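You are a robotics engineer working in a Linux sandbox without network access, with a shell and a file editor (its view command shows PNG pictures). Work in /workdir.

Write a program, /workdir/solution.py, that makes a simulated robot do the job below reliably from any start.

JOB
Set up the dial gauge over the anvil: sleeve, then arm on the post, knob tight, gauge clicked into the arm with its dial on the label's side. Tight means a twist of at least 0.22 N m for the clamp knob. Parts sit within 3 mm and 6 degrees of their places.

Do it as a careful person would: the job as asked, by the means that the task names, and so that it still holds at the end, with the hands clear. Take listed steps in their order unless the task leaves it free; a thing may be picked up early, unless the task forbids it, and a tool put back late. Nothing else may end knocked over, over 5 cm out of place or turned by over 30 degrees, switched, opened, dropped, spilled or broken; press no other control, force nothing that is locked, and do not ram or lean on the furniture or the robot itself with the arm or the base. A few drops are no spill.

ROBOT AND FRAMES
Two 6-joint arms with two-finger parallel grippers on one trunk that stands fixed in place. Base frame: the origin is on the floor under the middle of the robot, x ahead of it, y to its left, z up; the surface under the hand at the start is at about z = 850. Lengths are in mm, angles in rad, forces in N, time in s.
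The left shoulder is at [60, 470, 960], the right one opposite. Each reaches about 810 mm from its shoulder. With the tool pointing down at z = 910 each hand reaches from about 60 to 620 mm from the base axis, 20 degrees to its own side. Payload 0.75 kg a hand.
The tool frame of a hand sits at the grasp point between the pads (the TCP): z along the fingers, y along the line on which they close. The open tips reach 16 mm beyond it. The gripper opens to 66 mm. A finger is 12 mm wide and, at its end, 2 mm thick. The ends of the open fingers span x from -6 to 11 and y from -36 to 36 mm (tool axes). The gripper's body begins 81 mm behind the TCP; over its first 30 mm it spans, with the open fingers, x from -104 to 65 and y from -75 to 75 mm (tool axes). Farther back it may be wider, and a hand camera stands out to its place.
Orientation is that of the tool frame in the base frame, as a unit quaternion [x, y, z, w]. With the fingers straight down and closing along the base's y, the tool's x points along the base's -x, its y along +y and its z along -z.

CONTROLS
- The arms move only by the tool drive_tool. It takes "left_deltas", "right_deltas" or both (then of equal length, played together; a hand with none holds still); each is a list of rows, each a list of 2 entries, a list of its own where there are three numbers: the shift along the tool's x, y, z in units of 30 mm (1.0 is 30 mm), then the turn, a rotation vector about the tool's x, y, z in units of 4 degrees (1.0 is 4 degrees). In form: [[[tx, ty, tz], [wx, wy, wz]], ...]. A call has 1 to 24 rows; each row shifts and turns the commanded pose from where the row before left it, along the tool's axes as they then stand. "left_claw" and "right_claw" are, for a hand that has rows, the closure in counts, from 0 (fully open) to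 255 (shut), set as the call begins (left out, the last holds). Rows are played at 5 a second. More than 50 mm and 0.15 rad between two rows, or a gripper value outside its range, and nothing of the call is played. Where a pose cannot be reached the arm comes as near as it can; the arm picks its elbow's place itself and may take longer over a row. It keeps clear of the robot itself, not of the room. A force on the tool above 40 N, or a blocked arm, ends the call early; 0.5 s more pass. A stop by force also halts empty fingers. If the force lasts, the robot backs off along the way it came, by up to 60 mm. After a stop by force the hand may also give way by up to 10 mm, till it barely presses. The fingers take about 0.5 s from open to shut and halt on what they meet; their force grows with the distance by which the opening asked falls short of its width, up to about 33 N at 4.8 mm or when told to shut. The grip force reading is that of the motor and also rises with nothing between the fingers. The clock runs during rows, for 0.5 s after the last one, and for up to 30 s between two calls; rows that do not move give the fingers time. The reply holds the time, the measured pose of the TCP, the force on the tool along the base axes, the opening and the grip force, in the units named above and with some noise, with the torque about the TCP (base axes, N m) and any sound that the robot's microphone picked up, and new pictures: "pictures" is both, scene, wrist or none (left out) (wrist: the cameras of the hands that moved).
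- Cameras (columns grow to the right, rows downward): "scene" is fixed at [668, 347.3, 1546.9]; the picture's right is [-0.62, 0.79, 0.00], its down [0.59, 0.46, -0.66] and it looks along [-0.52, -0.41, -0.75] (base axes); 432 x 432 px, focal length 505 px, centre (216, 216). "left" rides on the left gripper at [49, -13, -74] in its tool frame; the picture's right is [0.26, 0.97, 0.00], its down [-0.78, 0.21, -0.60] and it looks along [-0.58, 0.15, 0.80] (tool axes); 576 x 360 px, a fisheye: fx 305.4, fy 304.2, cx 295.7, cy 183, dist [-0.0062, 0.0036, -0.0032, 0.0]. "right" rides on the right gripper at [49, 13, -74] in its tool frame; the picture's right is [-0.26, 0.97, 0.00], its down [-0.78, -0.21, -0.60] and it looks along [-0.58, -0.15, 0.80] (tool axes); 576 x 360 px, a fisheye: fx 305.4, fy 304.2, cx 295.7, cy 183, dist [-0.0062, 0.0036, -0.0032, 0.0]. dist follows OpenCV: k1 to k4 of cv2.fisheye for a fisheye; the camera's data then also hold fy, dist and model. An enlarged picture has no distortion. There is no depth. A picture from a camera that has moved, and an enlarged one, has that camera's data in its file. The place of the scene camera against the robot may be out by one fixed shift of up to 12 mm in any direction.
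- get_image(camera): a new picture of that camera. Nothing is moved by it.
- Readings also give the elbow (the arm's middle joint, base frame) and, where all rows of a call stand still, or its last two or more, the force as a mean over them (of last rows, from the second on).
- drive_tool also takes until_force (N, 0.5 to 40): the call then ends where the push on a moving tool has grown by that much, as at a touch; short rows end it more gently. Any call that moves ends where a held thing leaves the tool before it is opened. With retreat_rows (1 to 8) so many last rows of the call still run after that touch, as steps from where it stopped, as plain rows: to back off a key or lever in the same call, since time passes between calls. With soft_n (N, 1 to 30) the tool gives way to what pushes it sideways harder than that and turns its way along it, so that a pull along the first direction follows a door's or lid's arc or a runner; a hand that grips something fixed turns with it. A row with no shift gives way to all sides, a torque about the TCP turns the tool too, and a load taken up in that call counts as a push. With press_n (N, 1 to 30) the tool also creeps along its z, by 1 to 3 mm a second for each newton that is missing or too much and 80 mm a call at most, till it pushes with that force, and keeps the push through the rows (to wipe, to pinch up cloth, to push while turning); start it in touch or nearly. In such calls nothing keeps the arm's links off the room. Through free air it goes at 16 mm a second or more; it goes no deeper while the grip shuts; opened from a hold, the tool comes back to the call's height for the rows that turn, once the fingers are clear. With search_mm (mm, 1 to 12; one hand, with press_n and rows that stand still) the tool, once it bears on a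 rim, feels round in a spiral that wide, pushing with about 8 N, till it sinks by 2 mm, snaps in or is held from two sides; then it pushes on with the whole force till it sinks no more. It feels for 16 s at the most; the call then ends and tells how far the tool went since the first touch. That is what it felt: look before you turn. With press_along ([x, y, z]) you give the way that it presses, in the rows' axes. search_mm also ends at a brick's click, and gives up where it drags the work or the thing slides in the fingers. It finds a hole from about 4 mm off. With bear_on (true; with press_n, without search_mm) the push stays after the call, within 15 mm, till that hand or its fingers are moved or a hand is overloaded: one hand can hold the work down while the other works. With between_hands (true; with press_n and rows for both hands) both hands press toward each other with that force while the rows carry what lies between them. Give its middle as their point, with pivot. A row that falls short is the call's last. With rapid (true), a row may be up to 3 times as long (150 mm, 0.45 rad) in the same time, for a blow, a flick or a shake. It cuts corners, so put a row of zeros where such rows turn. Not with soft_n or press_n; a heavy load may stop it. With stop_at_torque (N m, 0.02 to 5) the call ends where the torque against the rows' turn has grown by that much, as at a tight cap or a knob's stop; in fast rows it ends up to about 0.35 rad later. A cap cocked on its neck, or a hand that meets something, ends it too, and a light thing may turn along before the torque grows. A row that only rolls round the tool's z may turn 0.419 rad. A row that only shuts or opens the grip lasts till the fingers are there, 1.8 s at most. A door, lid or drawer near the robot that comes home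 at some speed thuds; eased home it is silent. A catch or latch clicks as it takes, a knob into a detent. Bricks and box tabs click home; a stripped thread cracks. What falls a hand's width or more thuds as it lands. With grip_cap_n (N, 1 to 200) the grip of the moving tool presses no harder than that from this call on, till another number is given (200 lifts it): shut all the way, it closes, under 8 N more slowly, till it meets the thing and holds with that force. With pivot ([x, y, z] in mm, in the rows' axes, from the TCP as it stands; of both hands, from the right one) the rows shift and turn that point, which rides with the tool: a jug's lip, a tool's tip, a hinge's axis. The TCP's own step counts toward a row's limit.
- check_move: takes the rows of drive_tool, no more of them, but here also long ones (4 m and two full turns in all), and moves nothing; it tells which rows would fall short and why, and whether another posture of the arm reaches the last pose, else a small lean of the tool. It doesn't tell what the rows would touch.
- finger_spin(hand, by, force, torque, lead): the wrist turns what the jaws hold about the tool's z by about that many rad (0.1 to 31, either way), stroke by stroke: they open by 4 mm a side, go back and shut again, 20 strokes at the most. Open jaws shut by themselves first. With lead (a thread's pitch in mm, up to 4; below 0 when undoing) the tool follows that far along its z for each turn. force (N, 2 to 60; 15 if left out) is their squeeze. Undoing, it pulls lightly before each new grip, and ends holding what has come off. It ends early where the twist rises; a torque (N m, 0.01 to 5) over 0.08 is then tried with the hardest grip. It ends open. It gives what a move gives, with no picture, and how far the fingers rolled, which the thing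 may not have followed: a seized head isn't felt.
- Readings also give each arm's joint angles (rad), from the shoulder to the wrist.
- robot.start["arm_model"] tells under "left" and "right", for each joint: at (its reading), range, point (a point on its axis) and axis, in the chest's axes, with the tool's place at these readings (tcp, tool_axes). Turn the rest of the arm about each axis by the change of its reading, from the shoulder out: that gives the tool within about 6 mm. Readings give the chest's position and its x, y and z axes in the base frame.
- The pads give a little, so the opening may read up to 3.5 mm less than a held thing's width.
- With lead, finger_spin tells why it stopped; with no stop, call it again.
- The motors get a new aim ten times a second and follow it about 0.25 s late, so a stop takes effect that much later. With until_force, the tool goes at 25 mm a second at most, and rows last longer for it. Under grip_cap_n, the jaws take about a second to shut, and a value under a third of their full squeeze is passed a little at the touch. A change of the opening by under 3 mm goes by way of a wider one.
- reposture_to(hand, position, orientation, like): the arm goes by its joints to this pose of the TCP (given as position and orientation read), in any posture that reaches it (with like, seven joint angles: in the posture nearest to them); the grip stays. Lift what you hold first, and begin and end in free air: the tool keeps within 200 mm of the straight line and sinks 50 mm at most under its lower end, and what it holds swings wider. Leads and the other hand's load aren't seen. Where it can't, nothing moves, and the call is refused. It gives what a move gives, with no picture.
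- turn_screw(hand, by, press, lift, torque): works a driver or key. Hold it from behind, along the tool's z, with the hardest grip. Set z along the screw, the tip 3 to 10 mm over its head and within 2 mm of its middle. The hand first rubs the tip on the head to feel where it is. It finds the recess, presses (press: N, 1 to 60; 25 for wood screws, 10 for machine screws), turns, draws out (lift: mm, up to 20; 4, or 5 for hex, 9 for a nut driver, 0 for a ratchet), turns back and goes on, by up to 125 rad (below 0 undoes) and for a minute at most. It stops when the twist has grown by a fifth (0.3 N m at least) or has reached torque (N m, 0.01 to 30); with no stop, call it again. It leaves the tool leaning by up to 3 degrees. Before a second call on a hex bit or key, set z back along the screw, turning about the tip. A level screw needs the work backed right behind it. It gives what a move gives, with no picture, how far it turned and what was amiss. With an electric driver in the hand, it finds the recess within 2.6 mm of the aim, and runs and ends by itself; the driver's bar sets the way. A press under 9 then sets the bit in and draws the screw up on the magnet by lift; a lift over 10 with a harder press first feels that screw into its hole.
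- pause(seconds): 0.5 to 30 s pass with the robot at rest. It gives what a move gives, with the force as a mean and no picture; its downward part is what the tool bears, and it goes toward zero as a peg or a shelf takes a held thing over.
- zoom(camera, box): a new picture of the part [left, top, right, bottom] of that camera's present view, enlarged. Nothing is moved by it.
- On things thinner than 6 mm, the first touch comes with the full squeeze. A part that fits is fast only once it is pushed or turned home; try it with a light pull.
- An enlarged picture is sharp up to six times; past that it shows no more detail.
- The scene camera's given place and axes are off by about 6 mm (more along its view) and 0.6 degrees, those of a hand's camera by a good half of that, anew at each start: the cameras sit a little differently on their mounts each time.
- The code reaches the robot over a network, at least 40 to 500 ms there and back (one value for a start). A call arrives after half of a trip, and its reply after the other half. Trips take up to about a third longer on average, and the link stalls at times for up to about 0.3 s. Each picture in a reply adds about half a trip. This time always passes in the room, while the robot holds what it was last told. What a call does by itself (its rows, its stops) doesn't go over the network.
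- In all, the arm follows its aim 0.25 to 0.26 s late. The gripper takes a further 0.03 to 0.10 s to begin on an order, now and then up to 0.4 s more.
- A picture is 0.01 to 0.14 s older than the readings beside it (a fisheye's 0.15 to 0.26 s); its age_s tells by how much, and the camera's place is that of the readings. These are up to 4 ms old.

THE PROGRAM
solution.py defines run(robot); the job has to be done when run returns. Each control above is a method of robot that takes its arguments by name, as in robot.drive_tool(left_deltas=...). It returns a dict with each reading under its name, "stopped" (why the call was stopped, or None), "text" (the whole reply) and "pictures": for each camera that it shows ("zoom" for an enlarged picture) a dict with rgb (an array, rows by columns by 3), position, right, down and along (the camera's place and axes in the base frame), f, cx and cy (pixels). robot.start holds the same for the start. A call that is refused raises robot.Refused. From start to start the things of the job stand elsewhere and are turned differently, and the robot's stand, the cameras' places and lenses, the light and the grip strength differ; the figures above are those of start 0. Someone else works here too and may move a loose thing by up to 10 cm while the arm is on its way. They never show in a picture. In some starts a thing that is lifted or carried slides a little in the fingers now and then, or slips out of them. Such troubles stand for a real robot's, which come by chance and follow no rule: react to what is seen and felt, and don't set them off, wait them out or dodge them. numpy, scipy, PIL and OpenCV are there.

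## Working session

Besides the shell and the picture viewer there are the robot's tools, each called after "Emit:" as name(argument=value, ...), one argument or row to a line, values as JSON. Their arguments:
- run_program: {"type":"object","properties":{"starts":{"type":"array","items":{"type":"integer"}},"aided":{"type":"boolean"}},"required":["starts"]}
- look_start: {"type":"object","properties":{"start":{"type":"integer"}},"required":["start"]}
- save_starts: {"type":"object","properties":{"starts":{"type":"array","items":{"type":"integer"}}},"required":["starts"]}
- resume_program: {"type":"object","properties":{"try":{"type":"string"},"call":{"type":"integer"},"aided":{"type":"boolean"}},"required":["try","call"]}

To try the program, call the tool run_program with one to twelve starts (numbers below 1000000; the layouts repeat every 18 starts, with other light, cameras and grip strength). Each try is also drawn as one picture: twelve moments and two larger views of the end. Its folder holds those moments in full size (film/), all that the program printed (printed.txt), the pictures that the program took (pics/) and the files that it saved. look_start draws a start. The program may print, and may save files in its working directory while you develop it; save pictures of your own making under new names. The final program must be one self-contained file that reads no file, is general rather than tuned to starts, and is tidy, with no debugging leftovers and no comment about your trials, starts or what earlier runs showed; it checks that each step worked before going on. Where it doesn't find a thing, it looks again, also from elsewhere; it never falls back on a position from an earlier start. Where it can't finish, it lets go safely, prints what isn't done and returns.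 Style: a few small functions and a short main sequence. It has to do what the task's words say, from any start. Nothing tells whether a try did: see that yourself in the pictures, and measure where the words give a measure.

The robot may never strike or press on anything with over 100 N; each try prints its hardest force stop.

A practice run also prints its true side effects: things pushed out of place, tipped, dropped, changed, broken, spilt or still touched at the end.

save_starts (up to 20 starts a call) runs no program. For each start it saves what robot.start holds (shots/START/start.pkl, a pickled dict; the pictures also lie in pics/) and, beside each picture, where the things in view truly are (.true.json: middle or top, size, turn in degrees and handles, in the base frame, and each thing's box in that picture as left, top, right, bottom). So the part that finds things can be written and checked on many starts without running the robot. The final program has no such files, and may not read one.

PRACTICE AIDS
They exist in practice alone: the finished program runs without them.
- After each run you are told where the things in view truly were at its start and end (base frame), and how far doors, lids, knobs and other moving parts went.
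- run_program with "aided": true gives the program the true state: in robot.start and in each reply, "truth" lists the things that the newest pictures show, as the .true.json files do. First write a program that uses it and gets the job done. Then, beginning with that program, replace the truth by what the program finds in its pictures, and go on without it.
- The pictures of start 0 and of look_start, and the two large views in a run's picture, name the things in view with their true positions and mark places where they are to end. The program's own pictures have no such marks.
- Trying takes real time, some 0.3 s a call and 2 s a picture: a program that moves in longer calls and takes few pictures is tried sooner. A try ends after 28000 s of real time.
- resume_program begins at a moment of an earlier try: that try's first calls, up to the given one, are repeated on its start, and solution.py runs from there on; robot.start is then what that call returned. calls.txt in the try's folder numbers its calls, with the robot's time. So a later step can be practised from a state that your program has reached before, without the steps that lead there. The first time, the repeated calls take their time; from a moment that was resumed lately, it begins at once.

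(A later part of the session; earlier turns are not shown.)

View /workdir/tmp/m0.png

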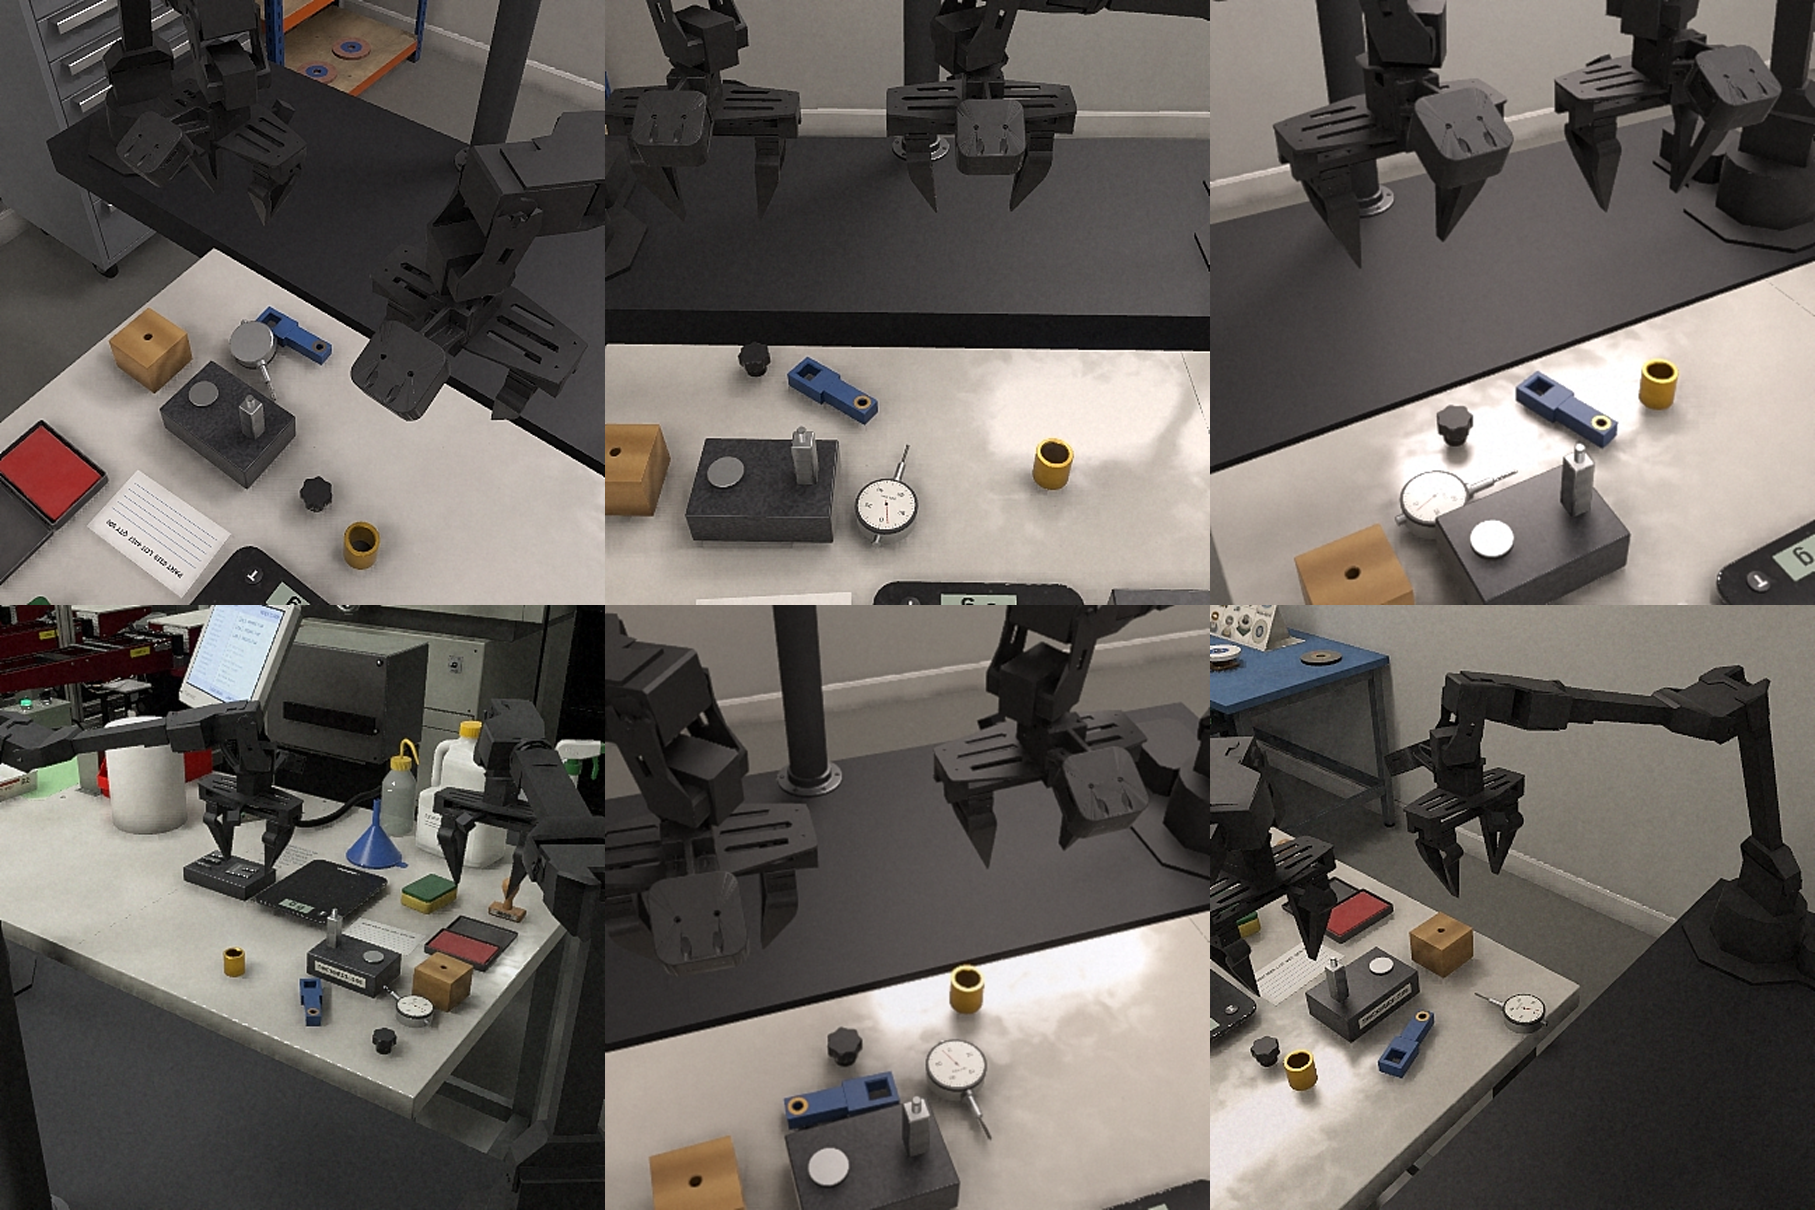

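View /workdir/tmp/m1.png

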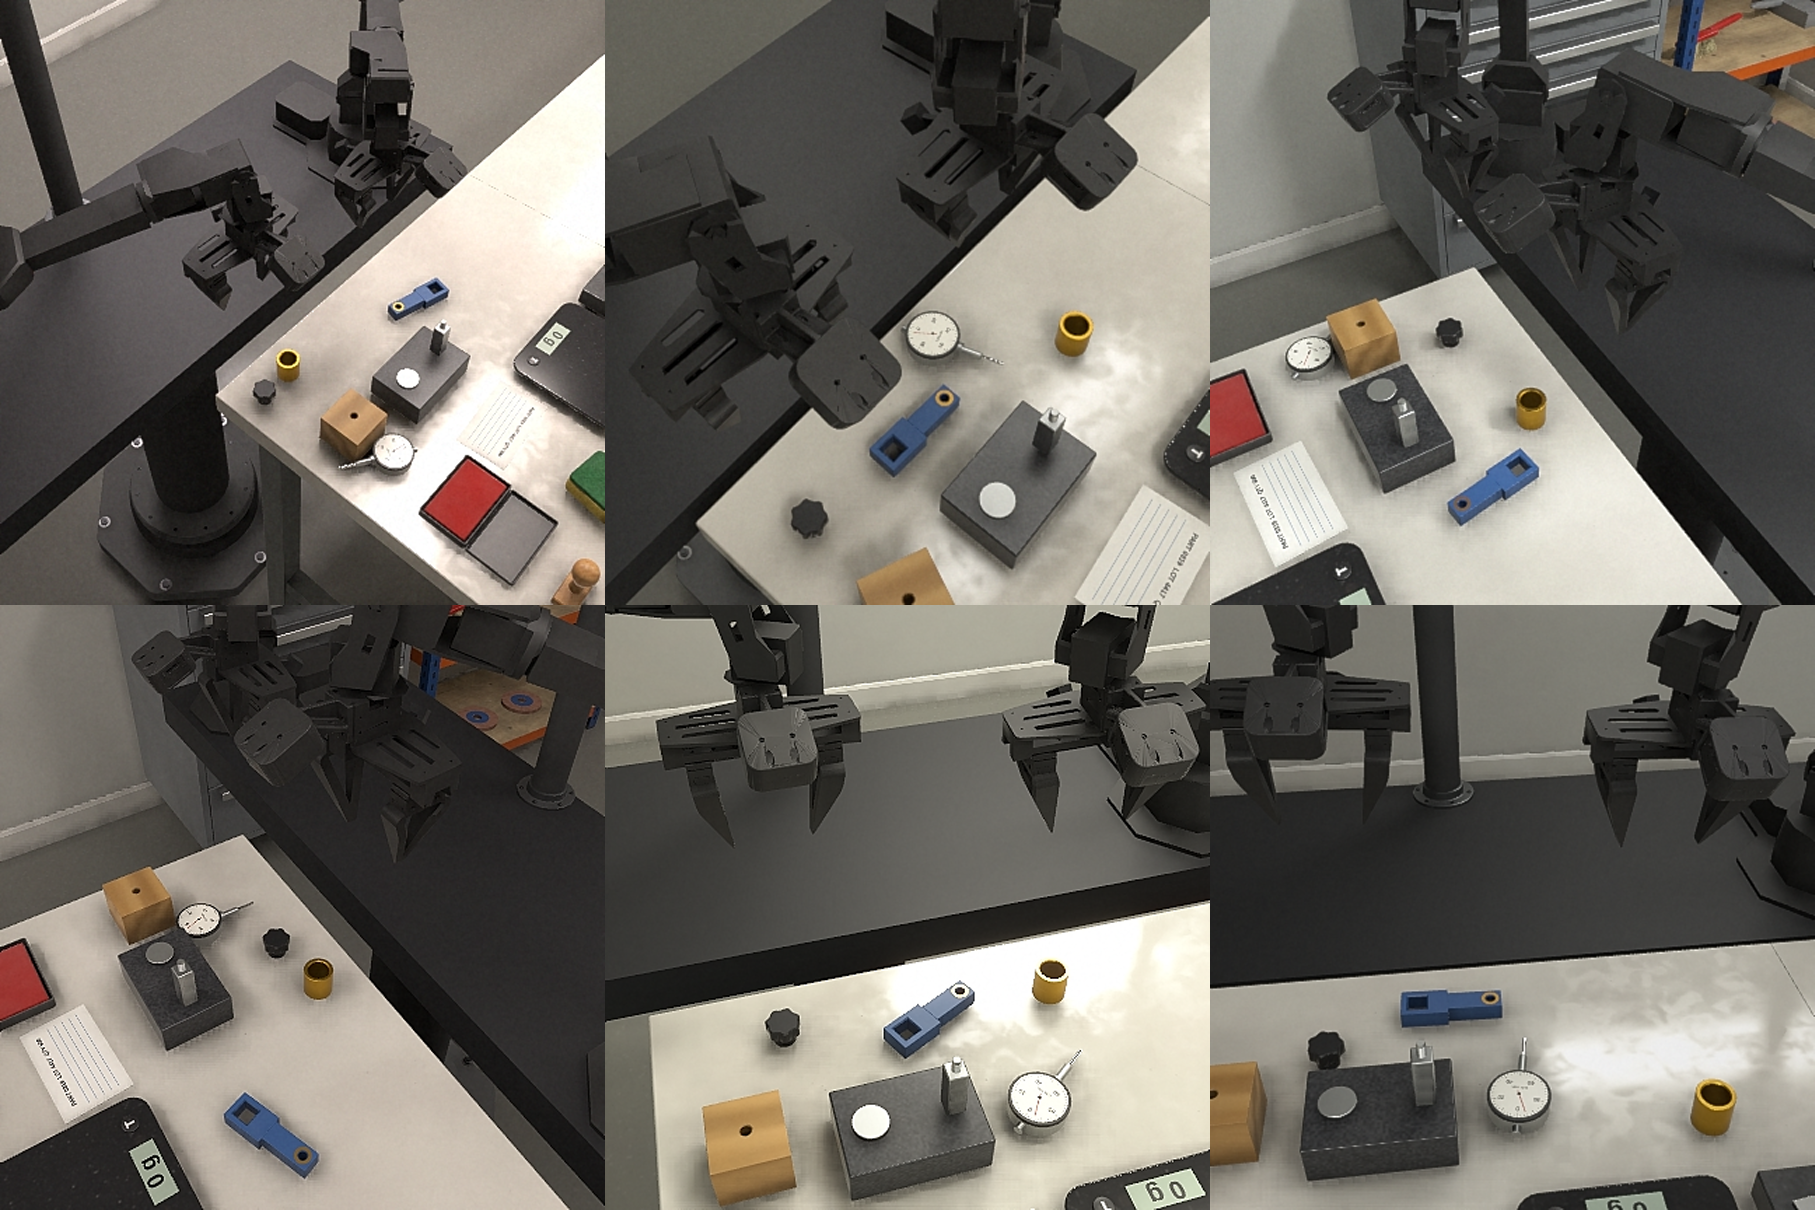

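View /workdir/tmp/m2.png

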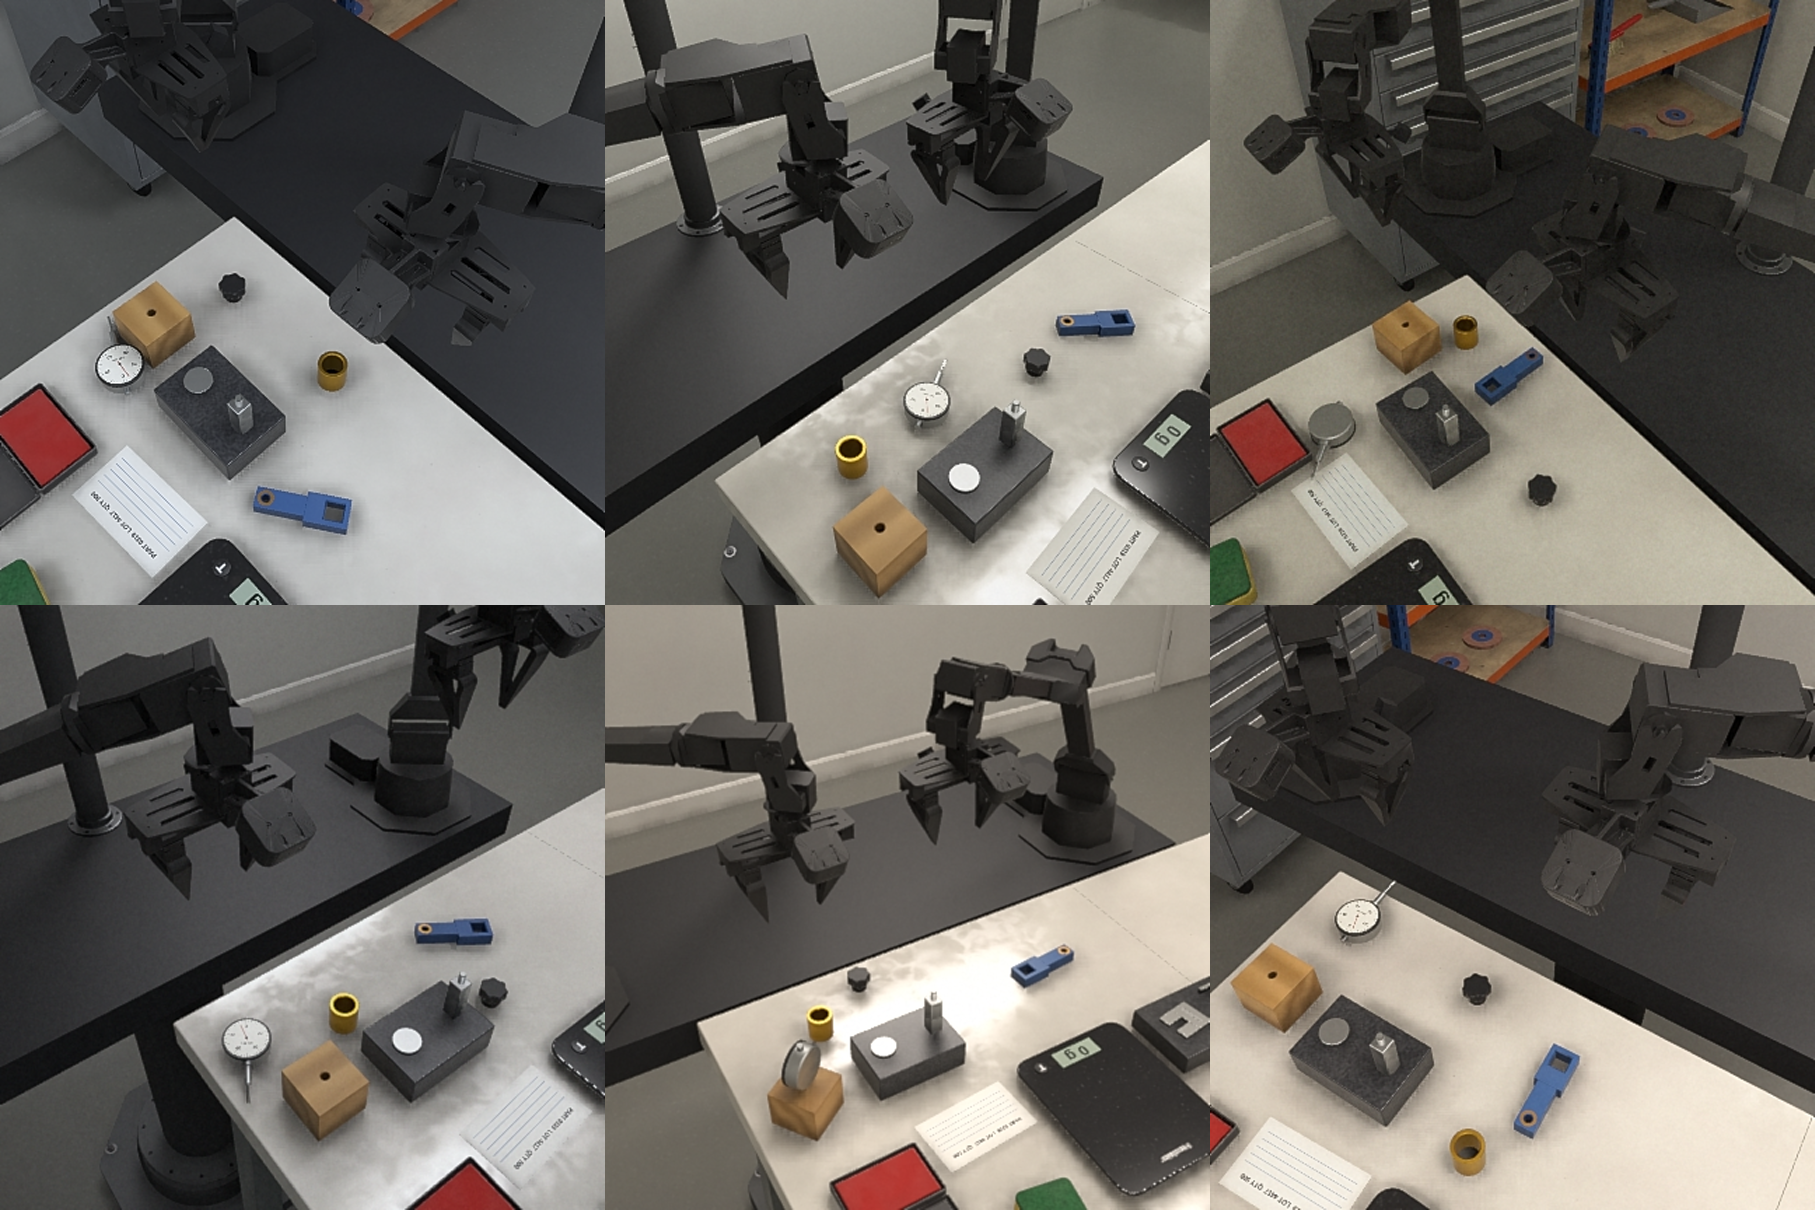

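```bash
cd /workdir; python3 -c "
import json,pickle
for i in range(18):
    T={}
    for c in ['scene','left','right']:
        for t in json.load(open(f'shots/{i}/pics/000_{c}.true.json'))['things']:
            T[t['name']]=t
    d=pickle.load(open(f'shots/{i}/start.pkl','rb'))
    print(i,'L',d['left_position'],'R',d['right_position'],'cam',d['pictures']['scene']['position'])
    for n in ['gauge stand','height sleeve','gauge arm','clamp knob','dial gauge','gauge rest']:
        t=T.get(n)
        print('   ',n,t and (t['centre'],t['size'],t['yaw'],t['tilt']))
"
```

```text
0 L [348.4, 231.8, 1074.9] R [283.5, -51.8, 1073.2] cam [ 668.   347.3 1546.9]
    gauge stand ([405.0, 15.0, 902.0], [124.0, 84.0, 105.0], -90.0, 0)
    height sleeve ([428.0, 208.0, 867.0], [34.0, 34.0, 35.0], 160.0, 0)
    gauge arm ([261.0, -9.0, 859.0], [99.0, 32.0, 18.0], 92.0, 0)
    clamp knob ([412.0, 142.0, 863.0], [34.0, 34.0, 27.0], -36.0, 0)
    dial gauge ([317.0, -16.0, 865.0], [56.0, 21.0, 111.0], -33.0, 79)
    gauge rest ([390.0, -120.0, 876.0], [64.0, 64.0, 52.0], -90.0, 0)
1 L [286.2, 45.1, 1073.2] R [304.5, -180.0, 1075.0] cam [ 863.5   -6.8 1463.9]
    gauge stand ([455.0, -135.0, 902.0], [124.0, 84.0, 105.0], -90.0, 0)
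    height sleeve ([421.0, 125.0, 867.0], [34.0, 34.0, 35.0], -27.0, 0)
    gauge arm ([326.0, -88.0, 859.0], [99.0, 32.0, 18.0], 55.0, 0)
    clamp knob ([289.0, -174.0, 863.0], [34.0, 34.0, 27.0], -8.0, 0)
    dial gauge ([449.0, -22.0, 860.0], [56.0, 21.0, 111.0], -104.0, 90)
    gauge rest ([440.0, -270.0, 876.0], [64.0, 64.0, 52.0], -90.0, 0)
2 L [276.2, 87.0, 1073.9] R [263.9, -118.1, 1075.0] cam [ 751.8 -291.6 1401.9]
    gauge stand ([405.0, -85.0, 902.0], [124.0, 84.0, 105.0], -90.0, 0)
    height sleeve ([304.0, 110.0, 867.0], [34.0, 34.0, 35.0], -25.0, 0)
    gauge arm ([285.0, 21.0, 859.0], [99.0, 32.0, 18.0], 20.0, 0)
    clamp knob ([261.0, -82.0, 863.0], [34.0, 34.0, 27.0], -175.0, 0)
    dial gauge ([330.0, -111.0, 860.0], [56.0, 21.0, 111.0], -179.0, 90)
    gauge rest ([390.0, -220.0, 876.0], [64.0, 64.0, 52.0], -90.0, 0)
3 L [279.4, 75.5, 1074.3] R [334.6, -251.1, 1109.7] cam [-575.4 -577.1 1571.2]
    gauge stand ([405.0, -35.0, 902.0], [124.0, 84.0, 105.0], -90.0, 0)
    height sleeve ([303.0, 123.0, 867.0], [34.0, 34.0, 35.0], -44.0, 0)
    gauge arm ([293.0, -30.0, 859.0], [99.0, 32.0, 18.0], -143.0, 0)
    clamp knob ([264.0, -169.0, 863.0], [34.0, 34.0, 27.0], -110.0, 0)
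    dial gauge ([365.0, -149.0, 860.0], [56.0, 21.0, 111.0], 155.0, 90)
    gauge rest ([430.0, -175.0, 876.0], [64.0, 64.0, 52.0], -97.0, 0)
4 L [277.3, 82.8, 1074.4] R [313.7, -163.3, 1074.7] cam [ 737.8 -160.  1487.6]
    gauge stand ([405.0, -85.0, 902.0], [124.0, 84.0, 105.0], -90.0, 0)
    height sleeve ([244.0, 59.0, 867.0], [34.0, 34.0, 35.0], 91.0, 0)
    gauge arm ([327.0, -90.0, 859.0], [99.0, 32.0, 18.0], -93.0, 0)
    clamp knob ([274.0, -74.0, 863.0], [34.0, 34.0, 27.0], -169.0, 0)
    dial gauge ([348.0, 19.0, 860.0], [56.0, 21.0, 111.0], 93.0, 90)
    gauge rest ([390.0, -220.0, 876.0], [64.0, 64.0, 52.0], -90.0, 0)
5 L [313.0, 165.7, 1074.7] R [280.9, -66.1, 1073.6] cam [-177.5  436.5 1516.4]
    gauge stand ([405.0, 15.0, 902.0], [124.0, 84.0, 105.0], -90.0, 0)
    height sleeve ([363.0, 151.0, 867.0], [34.0, 34.0, 35.0], 100.0, 0)
    gauge arm ([303.0, 33.0, 859.0], [99.0, 32.0, 18.0], -72.0, 0)
    clamp knob ([421.0, 159.0, 863.0], [34.0, 34.0, 27.0], 174.0, 0)
    dial gauge ([242.0, -93.0, 860.0], [56.0, 21.0, 111.0], 98.0, 90)
    gauge rest ([390.0, -120.0, 876.0], [64.0, 64.0, 52.0], -90.0, 0)
6 L [312.7, 166.4, 1074.4] R [282.4, -58.1, 1073.9] cam [ 774.5 -524.8 1863. ]
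    gauge stand ([455.0, 115.0, 902.0], [124.0, 84.0, 105.0], -90.0, 0)
    height sleeve ([302.0, 0.0, 867.0], [34.0, 34.0, 35.0], 97.0, 0)
    gauge arm ([365.0, 232.0, 859.0], [99.0, 32.0, 18.0], -106.0, 0)
    clamp knob ([308.0, -56.0, 863.0], [34.0, 34.0, 27.0], -112.0, 0)
    dial gauge ([492.0, -29.0, 860.0], [56.0, 21.0, 111.0], -33.0, 90)
    gauge rest ([440.0, -20.0, 876.0], [64.0, 64.0, 52.0], -90.0, 0)
7 L [269.6, 106.2, 1074.0] R [262.5, -123.0, 1074.8] cam [ 511.3 -265.5 1601.7]
    gauge stand ([405.0, 15.0, 902.0], [124.0, 84.0, 105.0], -90.0, 0)
    height sleeve ([354.0, 181.0, 867.0], [34.0, 34.0, 35.0], -174.0, 0)
    gauge arm ([297.0, 1.0, 859.0], [99.0, 32.0, 18.0], 87.0, 0)
    clamp knob ([284.0, -133.0, 863.0], [34.0, 34.0, 27.0], 158.0, 0)
    dial gauge ([266.0, 93.0, 860.0], [56.0, 21.0, 111.0], 108.0, 90)
    gauge rest ([402.0, -134.0, 876.0], [64.0, 64.0, 52.0], -114.0, 0)
8 L [278.8, 79.3, 1073.9] R [310.6, -169.1, 1075.2] cam [ 592.1  460.6 1536. ]
    gauge stand ([455.0, -35.0, 902.0], [124.0, 84.0, 105.0], -90.0, 0)
    height sleeve ([314.0, 16.0, 867.0], [34.0, 34.0, 35.0], 78.0, 0)
    gauge arm ([396.0, 79.0, 859.0], [99.0, 32.0, 18.0], 10.0, 0)
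    clamp knob ([341.0, -137.0, 863.0], [34.0, 34.0, 27.0], -159.0, 0)
    dial gauge ([487.0, -197.0, 860.0], [56.0, 21.0, 111.0], -55.0, 90)
    gauge rest ([440.0, -170.0, 876.0], [64.0, 64.0, 52.0], -90.0, 0)
9 L [295.3, 195.5, 1129.1] R [281.8, -60.5, 1074.0] cam [ 603.8  563.7 1529.2]
    gauge stand ([455.0, 65.0, 902.0], [124.0, 84.0, 105.0], -90.0, 0)
    height sleeve ([310.0, 141.0, 867.0], [34.0, 34.0, 35.0], -173.0, 0)
    gauge arm ([450.0, 275.0, 859.0], [99.0, 32.0, 18.0], 109.0, 0)
    clamp knob ([322.0, 68.0, 863.0], [34.0, 34.0, 27.0], -80.0, 0)
    dial gauge ([365.0, -13.0, 860.0], [56.0, 21.0, 111.0], -91.0, 90)
    gauge rest ([440.0, -70.0, 876.0], [64.0, 64.0, 52.0], -90.0, 0)
10 L [316.6, 158.6, 1074.4] R [266.7, -112.5, 1074.5] cam [ 808.3 -146.7 1488. ]
    gauge stand ([455.0, -35.0, 902.0], [124.0, 84.0, 105.0], -90.0, 0)
    height sleeve ([328.0, 149.0, 867.0], [34.0, 34.0, 35.0], 77.0, 0)
    gauge arm ([334.0, 22.0, 859.0], [99.0, 32.0, 18.0], 116.0, 0)
    clamp knob ([315.0, -122.0, 863.0], [34.0, 34.0, 27.0], -39.0, 0)
    dial gauge ([444.0, 102.0, 860.0], [56.0, 21.0, 111.0], -144.0, 90)
    gauge rest ([440.0, -170.0, 876.0], [64.0, 64.0, 52.0], -90.0, 0)
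11 L [313.7, 164.2, 1074.8] R [267.2, -109.9, 1095.3] cam [ 852.1  -23.3 1434.5]
    gauge stand ([405.0, -85.0, 902.0], [124.0, 84.0, 105.0], -90.0, 0)
    height sleeve ([427.0, 196.0, 867.0], [34.0, 34.0, 35.0], 167.0, 0)
    gauge arm ([268.0, -18.0, 859.0], [99.0, 32.0, 18.0], 88.0, 0)
    clamp knob ([319.0, -136.0, 863.0], [34.0, 34.0, 27.0], 53.0, 0)
    dial gauge ([374.0, 37.0, 860.0], [56.0, 21.0, 111.0], -102.0, 90)
    gauge rest ([390.0, -220.0, 876.0], [64.0, 64.0, 52.0], -90.0, 0)
12 L [268.6, 109.8, 1074.1] R [296.4, -194.0, 1111.3] cam [ 600.7  294.2 1654.1]
    gauge stand ([405.0, -35.0, 902.0], [124.0, 84.0, 105.0], -90.0, 0)
    height sleeve ([280.0, 14.0, 867.0], [34.0, 34.0, 35.0], 97.0, 0)
    gauge arm ([413.0, 104.0, 859.0], [99.0, 32.0, 18.0], -55.0, 0)
    clamp knob ([286.0, -152.0, 863.0], [34.0, 34.0, 27.0], -132.0, 0)
    dial gauge ([441.0, -178.0, 860.0], [56.0, 21.0, 111.0], -24.0, 90)
    gauge rest ([390.0, -170.0, 876.0], [64.0, 64.0, 52.0], -90.0, 0)
13 L [261.2, 125.7, 1074.4] R [273.2, -93.7, 1074.1] cam [ 680.2 -352.3 1478.3]
    gauge stand ([455.0, -35.0, 902.0], [124.0, 84.0, 105.0], -90.0, 0)
    height sleeve ([342.0, -127.0, 867.0], [34.0, 34.0, 35.0], 42.0, 0)
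    gauge arm ([400.0, 247.0, 859.0], [99.0, 32.0, 18.0], -129.0, 0)
    clamp knob ([393.0, 131.0, 863.0], [34.0, 34.0, 27.0], 169.0, 0)
    dial gauge ([334.0, 6.0, 860.0], [56.0, 21.0, 111.0], -153.0, 90)
    gauge rest ([440.0, -170.0, 876.0], [64.0, 64.0, 52.0], -90.0, 0)
14 L [274.9, 92.2, 1074.2] R [352.1, -225.6, 1074.7] cam [ 628.   398.9 1591.6]
    gauge stand ([405.0, -35.0, 902.0], [124.0, 84.0, 105.0], -90.0, 0)
    height sleeve ([281.0, -139.0, 867.0], [34.0, 34.0, 35.0], -2.0, 0)
    gauge arm ([274.0, -48.0, 859.0], [99.0, 32.0, 18.0], -176.0, 0)
    clamp knob ([354.0, 111.0, 863.0], [34.0, 34.0, 27.0], 106.0, 0)
    dial gauge ([513.0, -107.0, 860.0], [56.0, 21.0, 111.0], -45.0, 90)
    gauge rest ([353.0, -174.0, 876.0], [64.0, 64.0, 52.0], -84.0, 0)
15 L [292.4, 300.2, 1152.3] R [286.4, -30.9, 1073.0] cam [ 725.3 -266.1 1499.4]
    gauge stand ([455.0, 115.0, 902.0], [124.0, 84.0, 105.0], -90.0, 0)
    height sleeve ([371.0, 63.0, 867.0], [34.0, 34.0, 35.0], -141.0, 0)
    gauge arm ([348.0, 270.0, 859.0], [99.0, 32.0, 18.0], -124.0, 0)
    clamp knob ([453.0, 228.0, 863.0], [34.0, 34.0, 27.0], 146.0, 0)
    dial gauge ([352.0, -59.0, 860.0], [56.0, 21.0, 111.0], 58.0, 90)
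    gauge rest ([440.0, -20.0, 876.0], [64.0, 64.0, 52.0], -90.0, 0)
16 L [285.5, 49.2, 1096.1] R [304.4, -180.9, 1075.4] cam [1044.3 -448.5 1664.9]
    gauge stand ([405.0, -85.0, 902.0], [124.0, 84.0, 105.0], -90.0, 0)
    height sleeve ([304.0, -161.0, 867.0], [34.0, 34.0, 35.0], 75.0, 0)
    gauge arm ([349.0, 173.0, 859.0], [99.0, 32.0, 18.0], 95.0, 0)
    clamp knob ([249.0, -76.0, 863.0], [34.0, 34.0, 27.0], 127.0, 0)
    dial gauge ([417.0, -231.0, 913.0], [56.0, 21.0, 111.0], -55.0, 0)
    gauge rest ([417.0, -230.0, 876.0], [64.0, 64.0, 52.0], -55.0, 0)
17 L [271.7, 100.9, 1074.8] R [308.4, -173.9, 1074.7] cam [ 678.   231.5 1565.9]
    gauge stand ([455.0, -85.0, 902.0], [124.0, 84.0, 105.0], -90.0, 0)
    height sleeve ([478.0, 66.0, 867.0], [34.0, 34.0, 35.0], -24.0, 0)
    gauge arm ([379.0, 95.0, 859.0], [99.0, 32.0, 18.0], 3.0, 0)
    clamp knob ([318.0, -33.0, 863.0], [34.0, 34.0, 27.0], -24.0, 0)
    dial gauge ([288.0, -216.0, 860.0], [56.0, 21.0, 111.0], -86.0, 90)
    gauge rest ([440.0, -220.0, 876.0], [64.0, 64.0, 52.0], -90.0, 0)
```

```bash
cd /workdir; cat > solution.py <<'EOF'
import numpy as np, pickle, os, sys, time
from scipy.spatial.transform import Rotation as Rot

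def proj(c,p):
    d=np.array(p)-c['position']
    return np.array([c['cx']+c['f']*d@c['right']/(d@c['along']), c['cy']+c['f']*d@c['down']/(d@c['along'])])

def run(robot):
    print(os.getcwd(), os.listdir('.'), os.path.exists('/workdir/shots'), sys.version, os.cpu_count())
    print([a for a in dir(robot) if not a.startswith('_')])
    s=robot.start
    print(s['truth'] if 'truth' in s else None)
    c=s['pictures']['scene']
    T={t['name']:t for t in s['truth']}
    out={}
    for n,h in [('gauge stand',55),('height sleeve',22),('gauge arm',36),('clamp knob',20),('dial gauge',40),('gauge rest',36)]:
        if n not in T: continue
        u=proj(c,T[n]['centre'])
        r=robot.zoom(camera='scene',box=[int(u[0]-h),int(u[1]-h),int(u[0]+h),int(u[1]+h)])
        z=r['pictures']['zoom']
        out[n]=z
        print(n,{k:(v.shape if k=='rgb' else v) for k,v in z.items()})
    print(r['text'], r.keys())
    r=robot.zoom(camera='right',box=[200,50,400,250])
    print({k:(v.shape if k=='rgb' else v) for k,v in r['pictures']['zoom'].items()})
    r=robot.zoom(camera='right',box=[200,50,500,150])
    print({k:(v.shape if k=='rgb' else v) for k,v in r['pictures']['zoom'].items()})
    r=robot.zoom(camera='right',box=[0,0,576,360])
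    print({k:(v.shape if k=='rgb' else v) for k,v in r['pictures']['zoom'].items()})
    z=[[0,0,0],[0,0,0]]
    r=robot.drive_tool(right_deltas=[z,z]); print(r['text']); print(r.keys())
    for i in range(3):
        r=robot.drive_tool(right_deltas=[[[0,0,1],[0,0,0]],z,z]); print(r['t'],r['right_position'],r['right_orientation'],r['right_contact_force'])
    for i in range(3):
        r=robot.drive_tool(right_deltas=[z,z]); print(r['t'],r['right_position'],r['right_orientation'],r['right_contact_force'])
    for ax in range(3):
      for sg in (1,-1):
        for i in range(8):
            d=[0,0,0]; d[ax]=sg/30
            r=robot.drive_tool(right_deltas=[[d,[0,0,0]]]); print(ax,sg,r['t'],r['right_position'],r['right_orientation'],r['right_contact_force'],r['right_joint angles'])
    r=robot.check_move(right_deltas=[[[-10,0,0],[0,0,0]],[[-10,0,0],[0,0,0]]]); print(r)
    pickle.dump(out,open('zooms.pkl','wb'))
EOF
```

```text
(no output)
```

Emit:
run_program(
  starts=[1],
  aided=true,
)

```text
start 1: the program crashed; ended at 4 s after 6 calls; force stops 0; side effects: none; picture: runs/003_start1/film.png
truly, at the start (base frame, mm): height sleeve middle [421.0, 125.0, 867.0], turned -27.0 degrees; gauge arm middle [326.0, -88.0, 859.0], turned 55.0 degrees; clamp knob middle [289.0, -174.0, 863.0], turned -8.0 degrees; dial gauge middle [449.0, -22.0, 860.0], turned -104.0 degrees; gauge stand middle [455.0, -135.0, 902.0], turned -90.0 degrees; gauge rest middle [440.0, -270.0, 876.0], turned -90.0 degrees; parts scale tare button middle [564.0, -5.0, 869.0], slid to -0.0 (shut 0.0, open 2.0); lot card middle [585.0, -115.0, 851.0], turned -86.0 degrees; gap gauge middle [600.0, 198.0, 882.0], turned -82.0 degrees; ink pad middle [650.0,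 -250.0, 858.0], turned -90.0 degrees; gauge block middle [570.0, 270.0, 884.0], turned -90.0 degrees; granite surface plate middle [600.0, 230.0, 865.0], turned -90.0 degrees; parts scale middle [650.0, 50.0, 859.0], turned -90.0 degrees; gauge block middle [597.0, 270.0, 884.0], turned -87.0 degrees; gauge block middle [624.0, 270.0, 884.0], turned -84.0 degrees
truly, at the end (base frame, mm): height sleeve middle [421.0, 125.0, 867.0], turned -27.0 degrees; gauge arm middle [326.0, -88.0, 859.0], turned 55.0 degrees; clamp knob middle [289.0, -174.0, 863.0], turned -8.0 degrees; dial gauge middle [449.0, -22.0, 860.0], turned -104.0 degrees; gauge stand middle [455.0, -135.0, 902.0], turned -90.0 degrees; gauge rest middle [440.0, -270.0, 876.0], turned -90.0 degrees; parts scale tare button middle [564.0, -5.0, 869.0], slid to -0.0 (shut 0.0, open 2.0); lot card middle [585.0, -115.0, 851.0], turned -86.0 degrees; gap gauge middle [600.0, 198.0, 882.0], turned -82.0 degrees; ink pad middle [650.0, -250.0, 858.0], turned -90.0 degrees; gauge block middle [570.0, 270.0, 884.0], turned -90.0 degrees; granite surface plate middle [600.0, 230.0, 865.0], turned -90.0 degrees; parts scale middle [650.0, 50.0, 859.0], turned -90.0 degrees; gauge block middle [597.0, 270.0, 884.0], turned -87.0 degrees; gauge block middle [624.0, 270.0, 884.0], turned -84.0 degrees
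truly, parts that move: parts scale tare button slides from 0 (shut) to 2 (open) mm: -0 at the start, -0 to -0 on the way, -0 at the end
tre': [600.0, 230.0, 865.0], 'size': [150.0, 100.0, 30.0], 'yaw': -90.0, 'tilt': 0, 'foot_top_z': [850.0, 880.0]}, {'name': 'parts scale', 'centre': [650.0, 50.0, 859.0], 'size': [170.0, 220.0, 18.0], 'yaw': -90.0, 'tilt': 0, 'foot_top_z': [850.0, 868.0]}, {'name': 'gauge block', 'centre': [597.0, 270.0, 884.0], 'size': [35.0, 10.0, 9.0], 'yaw': -87.0, 'tilt': 0, 'foot_top_z': [880.0, 889.0]}, {'name': 'gauge block', 'centre': [624.0, 270.0, 884.0], 'size': [35.0, 20.0, 9.0], 'yaw': -84.0, 'tilt': 0, 'foot_top_z': [880.0, 889.0]}]
gauge stand {'position': array([ 863.5,   -6.8, 1463.9]), 'right': array([-0.0146,  0.9999,  0.    ]), 'down': array([ 0.6614,  0.0096, -0.75  ]), 'along': array([-0.7499, -0.0109, -0.6615]), 'f': 2184.6, 'cx': 612.7, 'cy': -263.1, 'age_s': 0.113, 'rgb': (432, 432, 3)}
height sleeve {'position': array([ 863.5,   -6.8, 1463.9]), 'right': array([-0.0146,  0.9999,  0.    ]), 'down': array([ 0.6614,  0.0096, -0.75  ]), 'along': array([-0.7499, -0.0109, -0.6615]), 'f': 5461.5, 'cx': -824.7, 'cy': -952.4, 'age_s': 0.089, 'rgb': (432, 432, 3)}
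gauge arm {'position': array([ 863.5,   -6.8, 1463.9]), 'right': array([-0.0146,  0.9999,  0.    ]), 'down': array([ 0.6614,  0.0096, -0.75  ]), 'along': array([-0.7499, -0.0109, -0.6615]), 'f': 3337.6, 'cx': 522.0, 'cy': -186.0, 'age_s': 0.076, 'rgb': (432, 432, 3)}
clamp knob {'position': array([ 863.5,   -6.8, 1463.9]), 'right': array([-0.0146,  0.9999,  0.    ]), 'down': array([ 0.6614,  0.0096, -0.75  ]), 'along': array([-0.7499, -0.0109, -0.6615]), 'f': 6007.7, 'cx': 1371.6, 'cy': -280.8, 'age_s': 0.108, 'rgb': (432, 432, 3)}
dial gauge {'position': array([ 863.5,   -6.8, 1463.9]), 'right': array([-0.0146,  0.9999,  0.    ]), 'down': array([ 0.6614,  0.0096, -0.75  ]), 'along': array([-0.7499, -0.0109, -0.6615]), 'f': 3003.8, 'cx': 259.2, 'cy': -534.6, 'age_s': 0.075, 'rgb': (432, 432, 3)}
Traceback (most recent call last):
  File "solution.py", line 19, in run
    r=robot.zoom(camera='scene',box=[int(u[0]-h),int(u[1]-h),int(u[0]+h),int(u[1]+h)])
Refused: -21 is not a number from 0 to 432
```

```bash
cd /workdir; ls -R runs/003_start1 | head -40; cut -c1-400 runs/003_start1/printed.txt | head -3; cat runs/003_start1/calls.txt; sed -i "s/,('gauge rest',36)\]/]/" solution.py
```

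```text
runs/003_start1:
calls.txt
film
film.png
pics
printed.txt
solution.py

runs/003_start1/film:
00_0s.png
01_0s.png
02_0s.png
03_0s.png
04_0s.png
05_0s.png
06_4s.png
07_4s.png
08_4s.png
09_4s.png
10_4s.png
11_4s.png

runs/003_start1/pics:
000_left.json
000_left.png
000_right.json
000_right.png
000_scene.json
000_scene.png
001_zoom.json
001_zoom.png
002_zoom.json
002_zoom.png
003_zoom.json
003_zoom.png
004_zoom.json
004_zoom.png
005_zoom.json
005_zoom.png
/workdir/runs/003_start1 ['.link', 'solution.py', 'printed.txt', 'pics'] True 3.13.15 (main, Aug  5 2026, 12:25:43) [GCC 15.3.0] 2
['Refused', 'start']
[{'name': 'height sleeve', 'centre': [421.0, 125.0, 867.0], 'size': [34.0, 34.0, 35.0], 'yaw': -27.0, 'tilt': 0, 'foot_top_z': [850.0, 885.0]}, {'name': 'gauge arm', 'centre': [326.0, -88.0, 859.0], 'size': [99.0, 32.0, 18.0], 'yaw': 55.0, 'tilt': 0, 'foot_top_z': [850.0, 868.0]}, {'name': 'clamp knob', 'centre': [289.0, -174.0, 863.0], 'size': [34.0, 34.0, 27.0], 'yaw': -8.0, 'tilt': 0, 'foot_top
1 0.2 s zoom
2 0.9 s zoom
3 1.5 s zoom
4 2.2 s zoom
5 2.8 s zoom
```

Emit:
run_program(
  starts=[1],
  aided=true,
)

```text
start 1: the program ran to its end; ended at 69 s after 64 calls; force stops 0; side effects: none; picture: runs/004_start1/film.png
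truly, at the start (base frame, mm): height sleeve middle [421.0, 125.0, 867.0], turned -27.0 degrees; gauge arm middle [326.0, -88.0, 859.0], turned 55.0 degrees; clamp knob middle [289.0, -174.0, 863.0], turned -8.0 degrees; dial gauge middle [449.0, -22.0, 860.0], turned -104.0 degrees; gauge stand middle [455.0, -135.0, 902.0], turned -90.0 degrees; gauge rest middle [440.0, -270.0, 876.0], turned -90.0 degrees; parts scale tare button middle [564.0, -5.0, 869.0], slid to -0.0 (shut 0.0, open 2.0); lot card middle [585.0, -115.0, 851.0], turned -86.0 degrees; gap gauge middle [600.0, 198.0, 882.0], turned -82.0 degrees; ink pad middle [650.0, -250.0, 858.0], turned -90.0 degrees; gauge block middle [570.0, 270.0, 884.0], turned -90.0 degrees; granite surface plate middle [600.0, 230.0, 865.0], turned -90.0 degrees; parts scale middle [650.0, 50.0, 859.0], turned -90.0 degrees; gauge block middle [597.0, 270.0, 884.0], turned -87.0 degrees; gauge block middle [624.0, 270.0, 884.0], turned -84.0 degrees
truly, at the end (base frame, mm): height sleeve middle [421.0, 125.0, 867.0], turned -27.0 degrees; gauge arm middle [326.0, -88.0, 859.0], turned 55.0 degrees; clamp knob middle [289.0, -174.0, 863.0], turned -8.0 degrees; dial gauge middle [449.0, -22.0, 860.0], turned -104.0 degrees; gauge stand middle [455.0, -135.0, 902.0], turned -90.0 degrees; gauge rest middle [440.0, -270.0, 876.0], turned -90.0 degrees; lot card middle [585.0, -115.0, 851.0], turned -86.0 degrees; parts scale tare button middle [564.0, -5.0, 869.0], slid to -0.0 (shut 0.0, open 2.0); ink pad middle [650.0, -250.0, 858.0], turned -90.0 degrees; gap gauge middle [600.0, 198.0, 882.0], turned -82.0 degrees; gauge block middle [570.0, 270.0, 884.0], turned -90.0 degrees; granite surface plate middle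 [600.0, 230.0, 865.0], turned -90.0 degrees; parts scale middle [650.0, 50.0, 859.0], turned -90.0 degrees; gauge block middle [597.0, 270.0, 884.0], turned -87.0 degrees; gauge block middle [624.0, 270.0, 884.0], turned -84.0 degrees
truly, parts that move: parts scale tare button slides from 0 (shut) to 2 (open) mm: -0 at the start, -0 to -0 on the way, -0 at the end
: 'right hand would fall short: row 1, 2 (row 1: the arm is stretched; short by 66.0 mm and 0.0 rad; no clear posture reaches the last pose from here)', 'right hand would fall short': 'row 1, 2 (row 1: the arm is stretched; short by 66.0 mm and 0.0 rad; no clear posture reaches the last pose from here)', 'truth': [{'name': 'height sleeve', 'centre': [421.0, 125.0, 867.0], 'size': [34.0, 34.0, 35.0], 'yaw': -27.0, 'tilt': 0, 'foot_top_z': [850.0, 885.0]}, {'name': 'gauge arm', 'centre': [326.0, -88.0, 859.0], 'size': [99.0, 32.0, 18.0], 'yaw': 55.0, 'tilt': 0, 'foot_top_z': [850.0, 868.0]}, {'name': 'clamp knob', 'centre': [289.0, -174.0, 863.0], 'size': [34.0, 34.0, 27.0], 'yaw': -8.0, 'tilt': 0, 'foot_top_z': [850.0, 877.0]}, {'name': 'dial gauge', 'centre': [449.0, -22.0, 860.0], 'size': [56.0, 21.0, 111.0], 'yaw': -104.0, 'tilt': 90, 'foot_top_z': [850.0, 871.0]}, {'name': 'gauge stand', 'centre': [455.0, -135.0, 902.0], 'size': [124.0, 84.0, 105.0], 'yaw': -90.0, 'tilt': 0, 'foot_top_z': [850.0, 955.0]}, {'name': 'gauge rest', 'centre': [440.0, -270.0, 876.0], 'size': [64.0, 64.0, 52.0], 'yaw': -90.0, 'tilt': 0, 'foot_top_z': [850.0, 902.0]}, {'name': 'lot card', 'centre': [585.0, -115.0, 851.0], 'size': [127.0, 76.0, 2.0], 'yaw': -86.0, 'tilt': 0, 'foot_top_z': [849.0, 853.0]}, {'name': 'parts scale tare button', 'centre': [564.0, -5.0, 869.0], 'handles': [[564.0, -5.0, 871.0]], 'moves': 'slides', 'axis':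 [0.0, 0.0, -1.0], 'now': -0.0, 'shut_open': [0.0, 2.0]}, {'name': 'ink pad', 'centre': [650.0, -250.0, 858.0], 'size': [110.0, 144.0, 16.0], 'yaw': -90.0, 'tilt': 0, 'foot_top_z': [850.0, 866.0]}, {'name': 'gap gauge', 'centre': [600.0, 198.0, 882.0], 'size': [50.0, 44.0, 5.0], 'yaw': -82.0, 'tilt': 0, 'foot_top_z': [880.0, 885.0]}, {'name': 'gauge block', 'centre': [570.0, 270.0, 884.0], 'size': [35.0, 5.0, 9.0], 'yaw': -90.0, 'tilt': 0, 'foot_top_z': [880.0, 889.0]}, {'name': 'granite surface plate', 'centre': [600.0, 230.0, 865.0], 'size': [150.0, 100.0, 30.0], 'yaw': -90.0, 'tilt': 0, 'foot_top_z': [850.0, 880.0]}, {'name': 'parts scale', 'centre': [650.0, 50.0, 859.0], 'size': [170.0, 220.0, 18.0], 'yaw': -90.0, 'tilt': 0, 'foot_top_z': [850.0, 868.0]}, {'name': 'gauge block', 'centre': [597.0, 270.0, 884.0], 'size': [35.0, 10.0, 9.0], 'yaw': -87.0, 'tilt': 0, 'foot_top_z': [880.0, 889.0]}, {'name': 'gauge block', 'centre': [624.0, 270.0, 884.0], 'size': [35.0, 20.0, 9.0], 'yaw': -84.0, 'tilt': 0, 'foot_top_z': [880.0, 889.0]}], 'pictures': {}}
```

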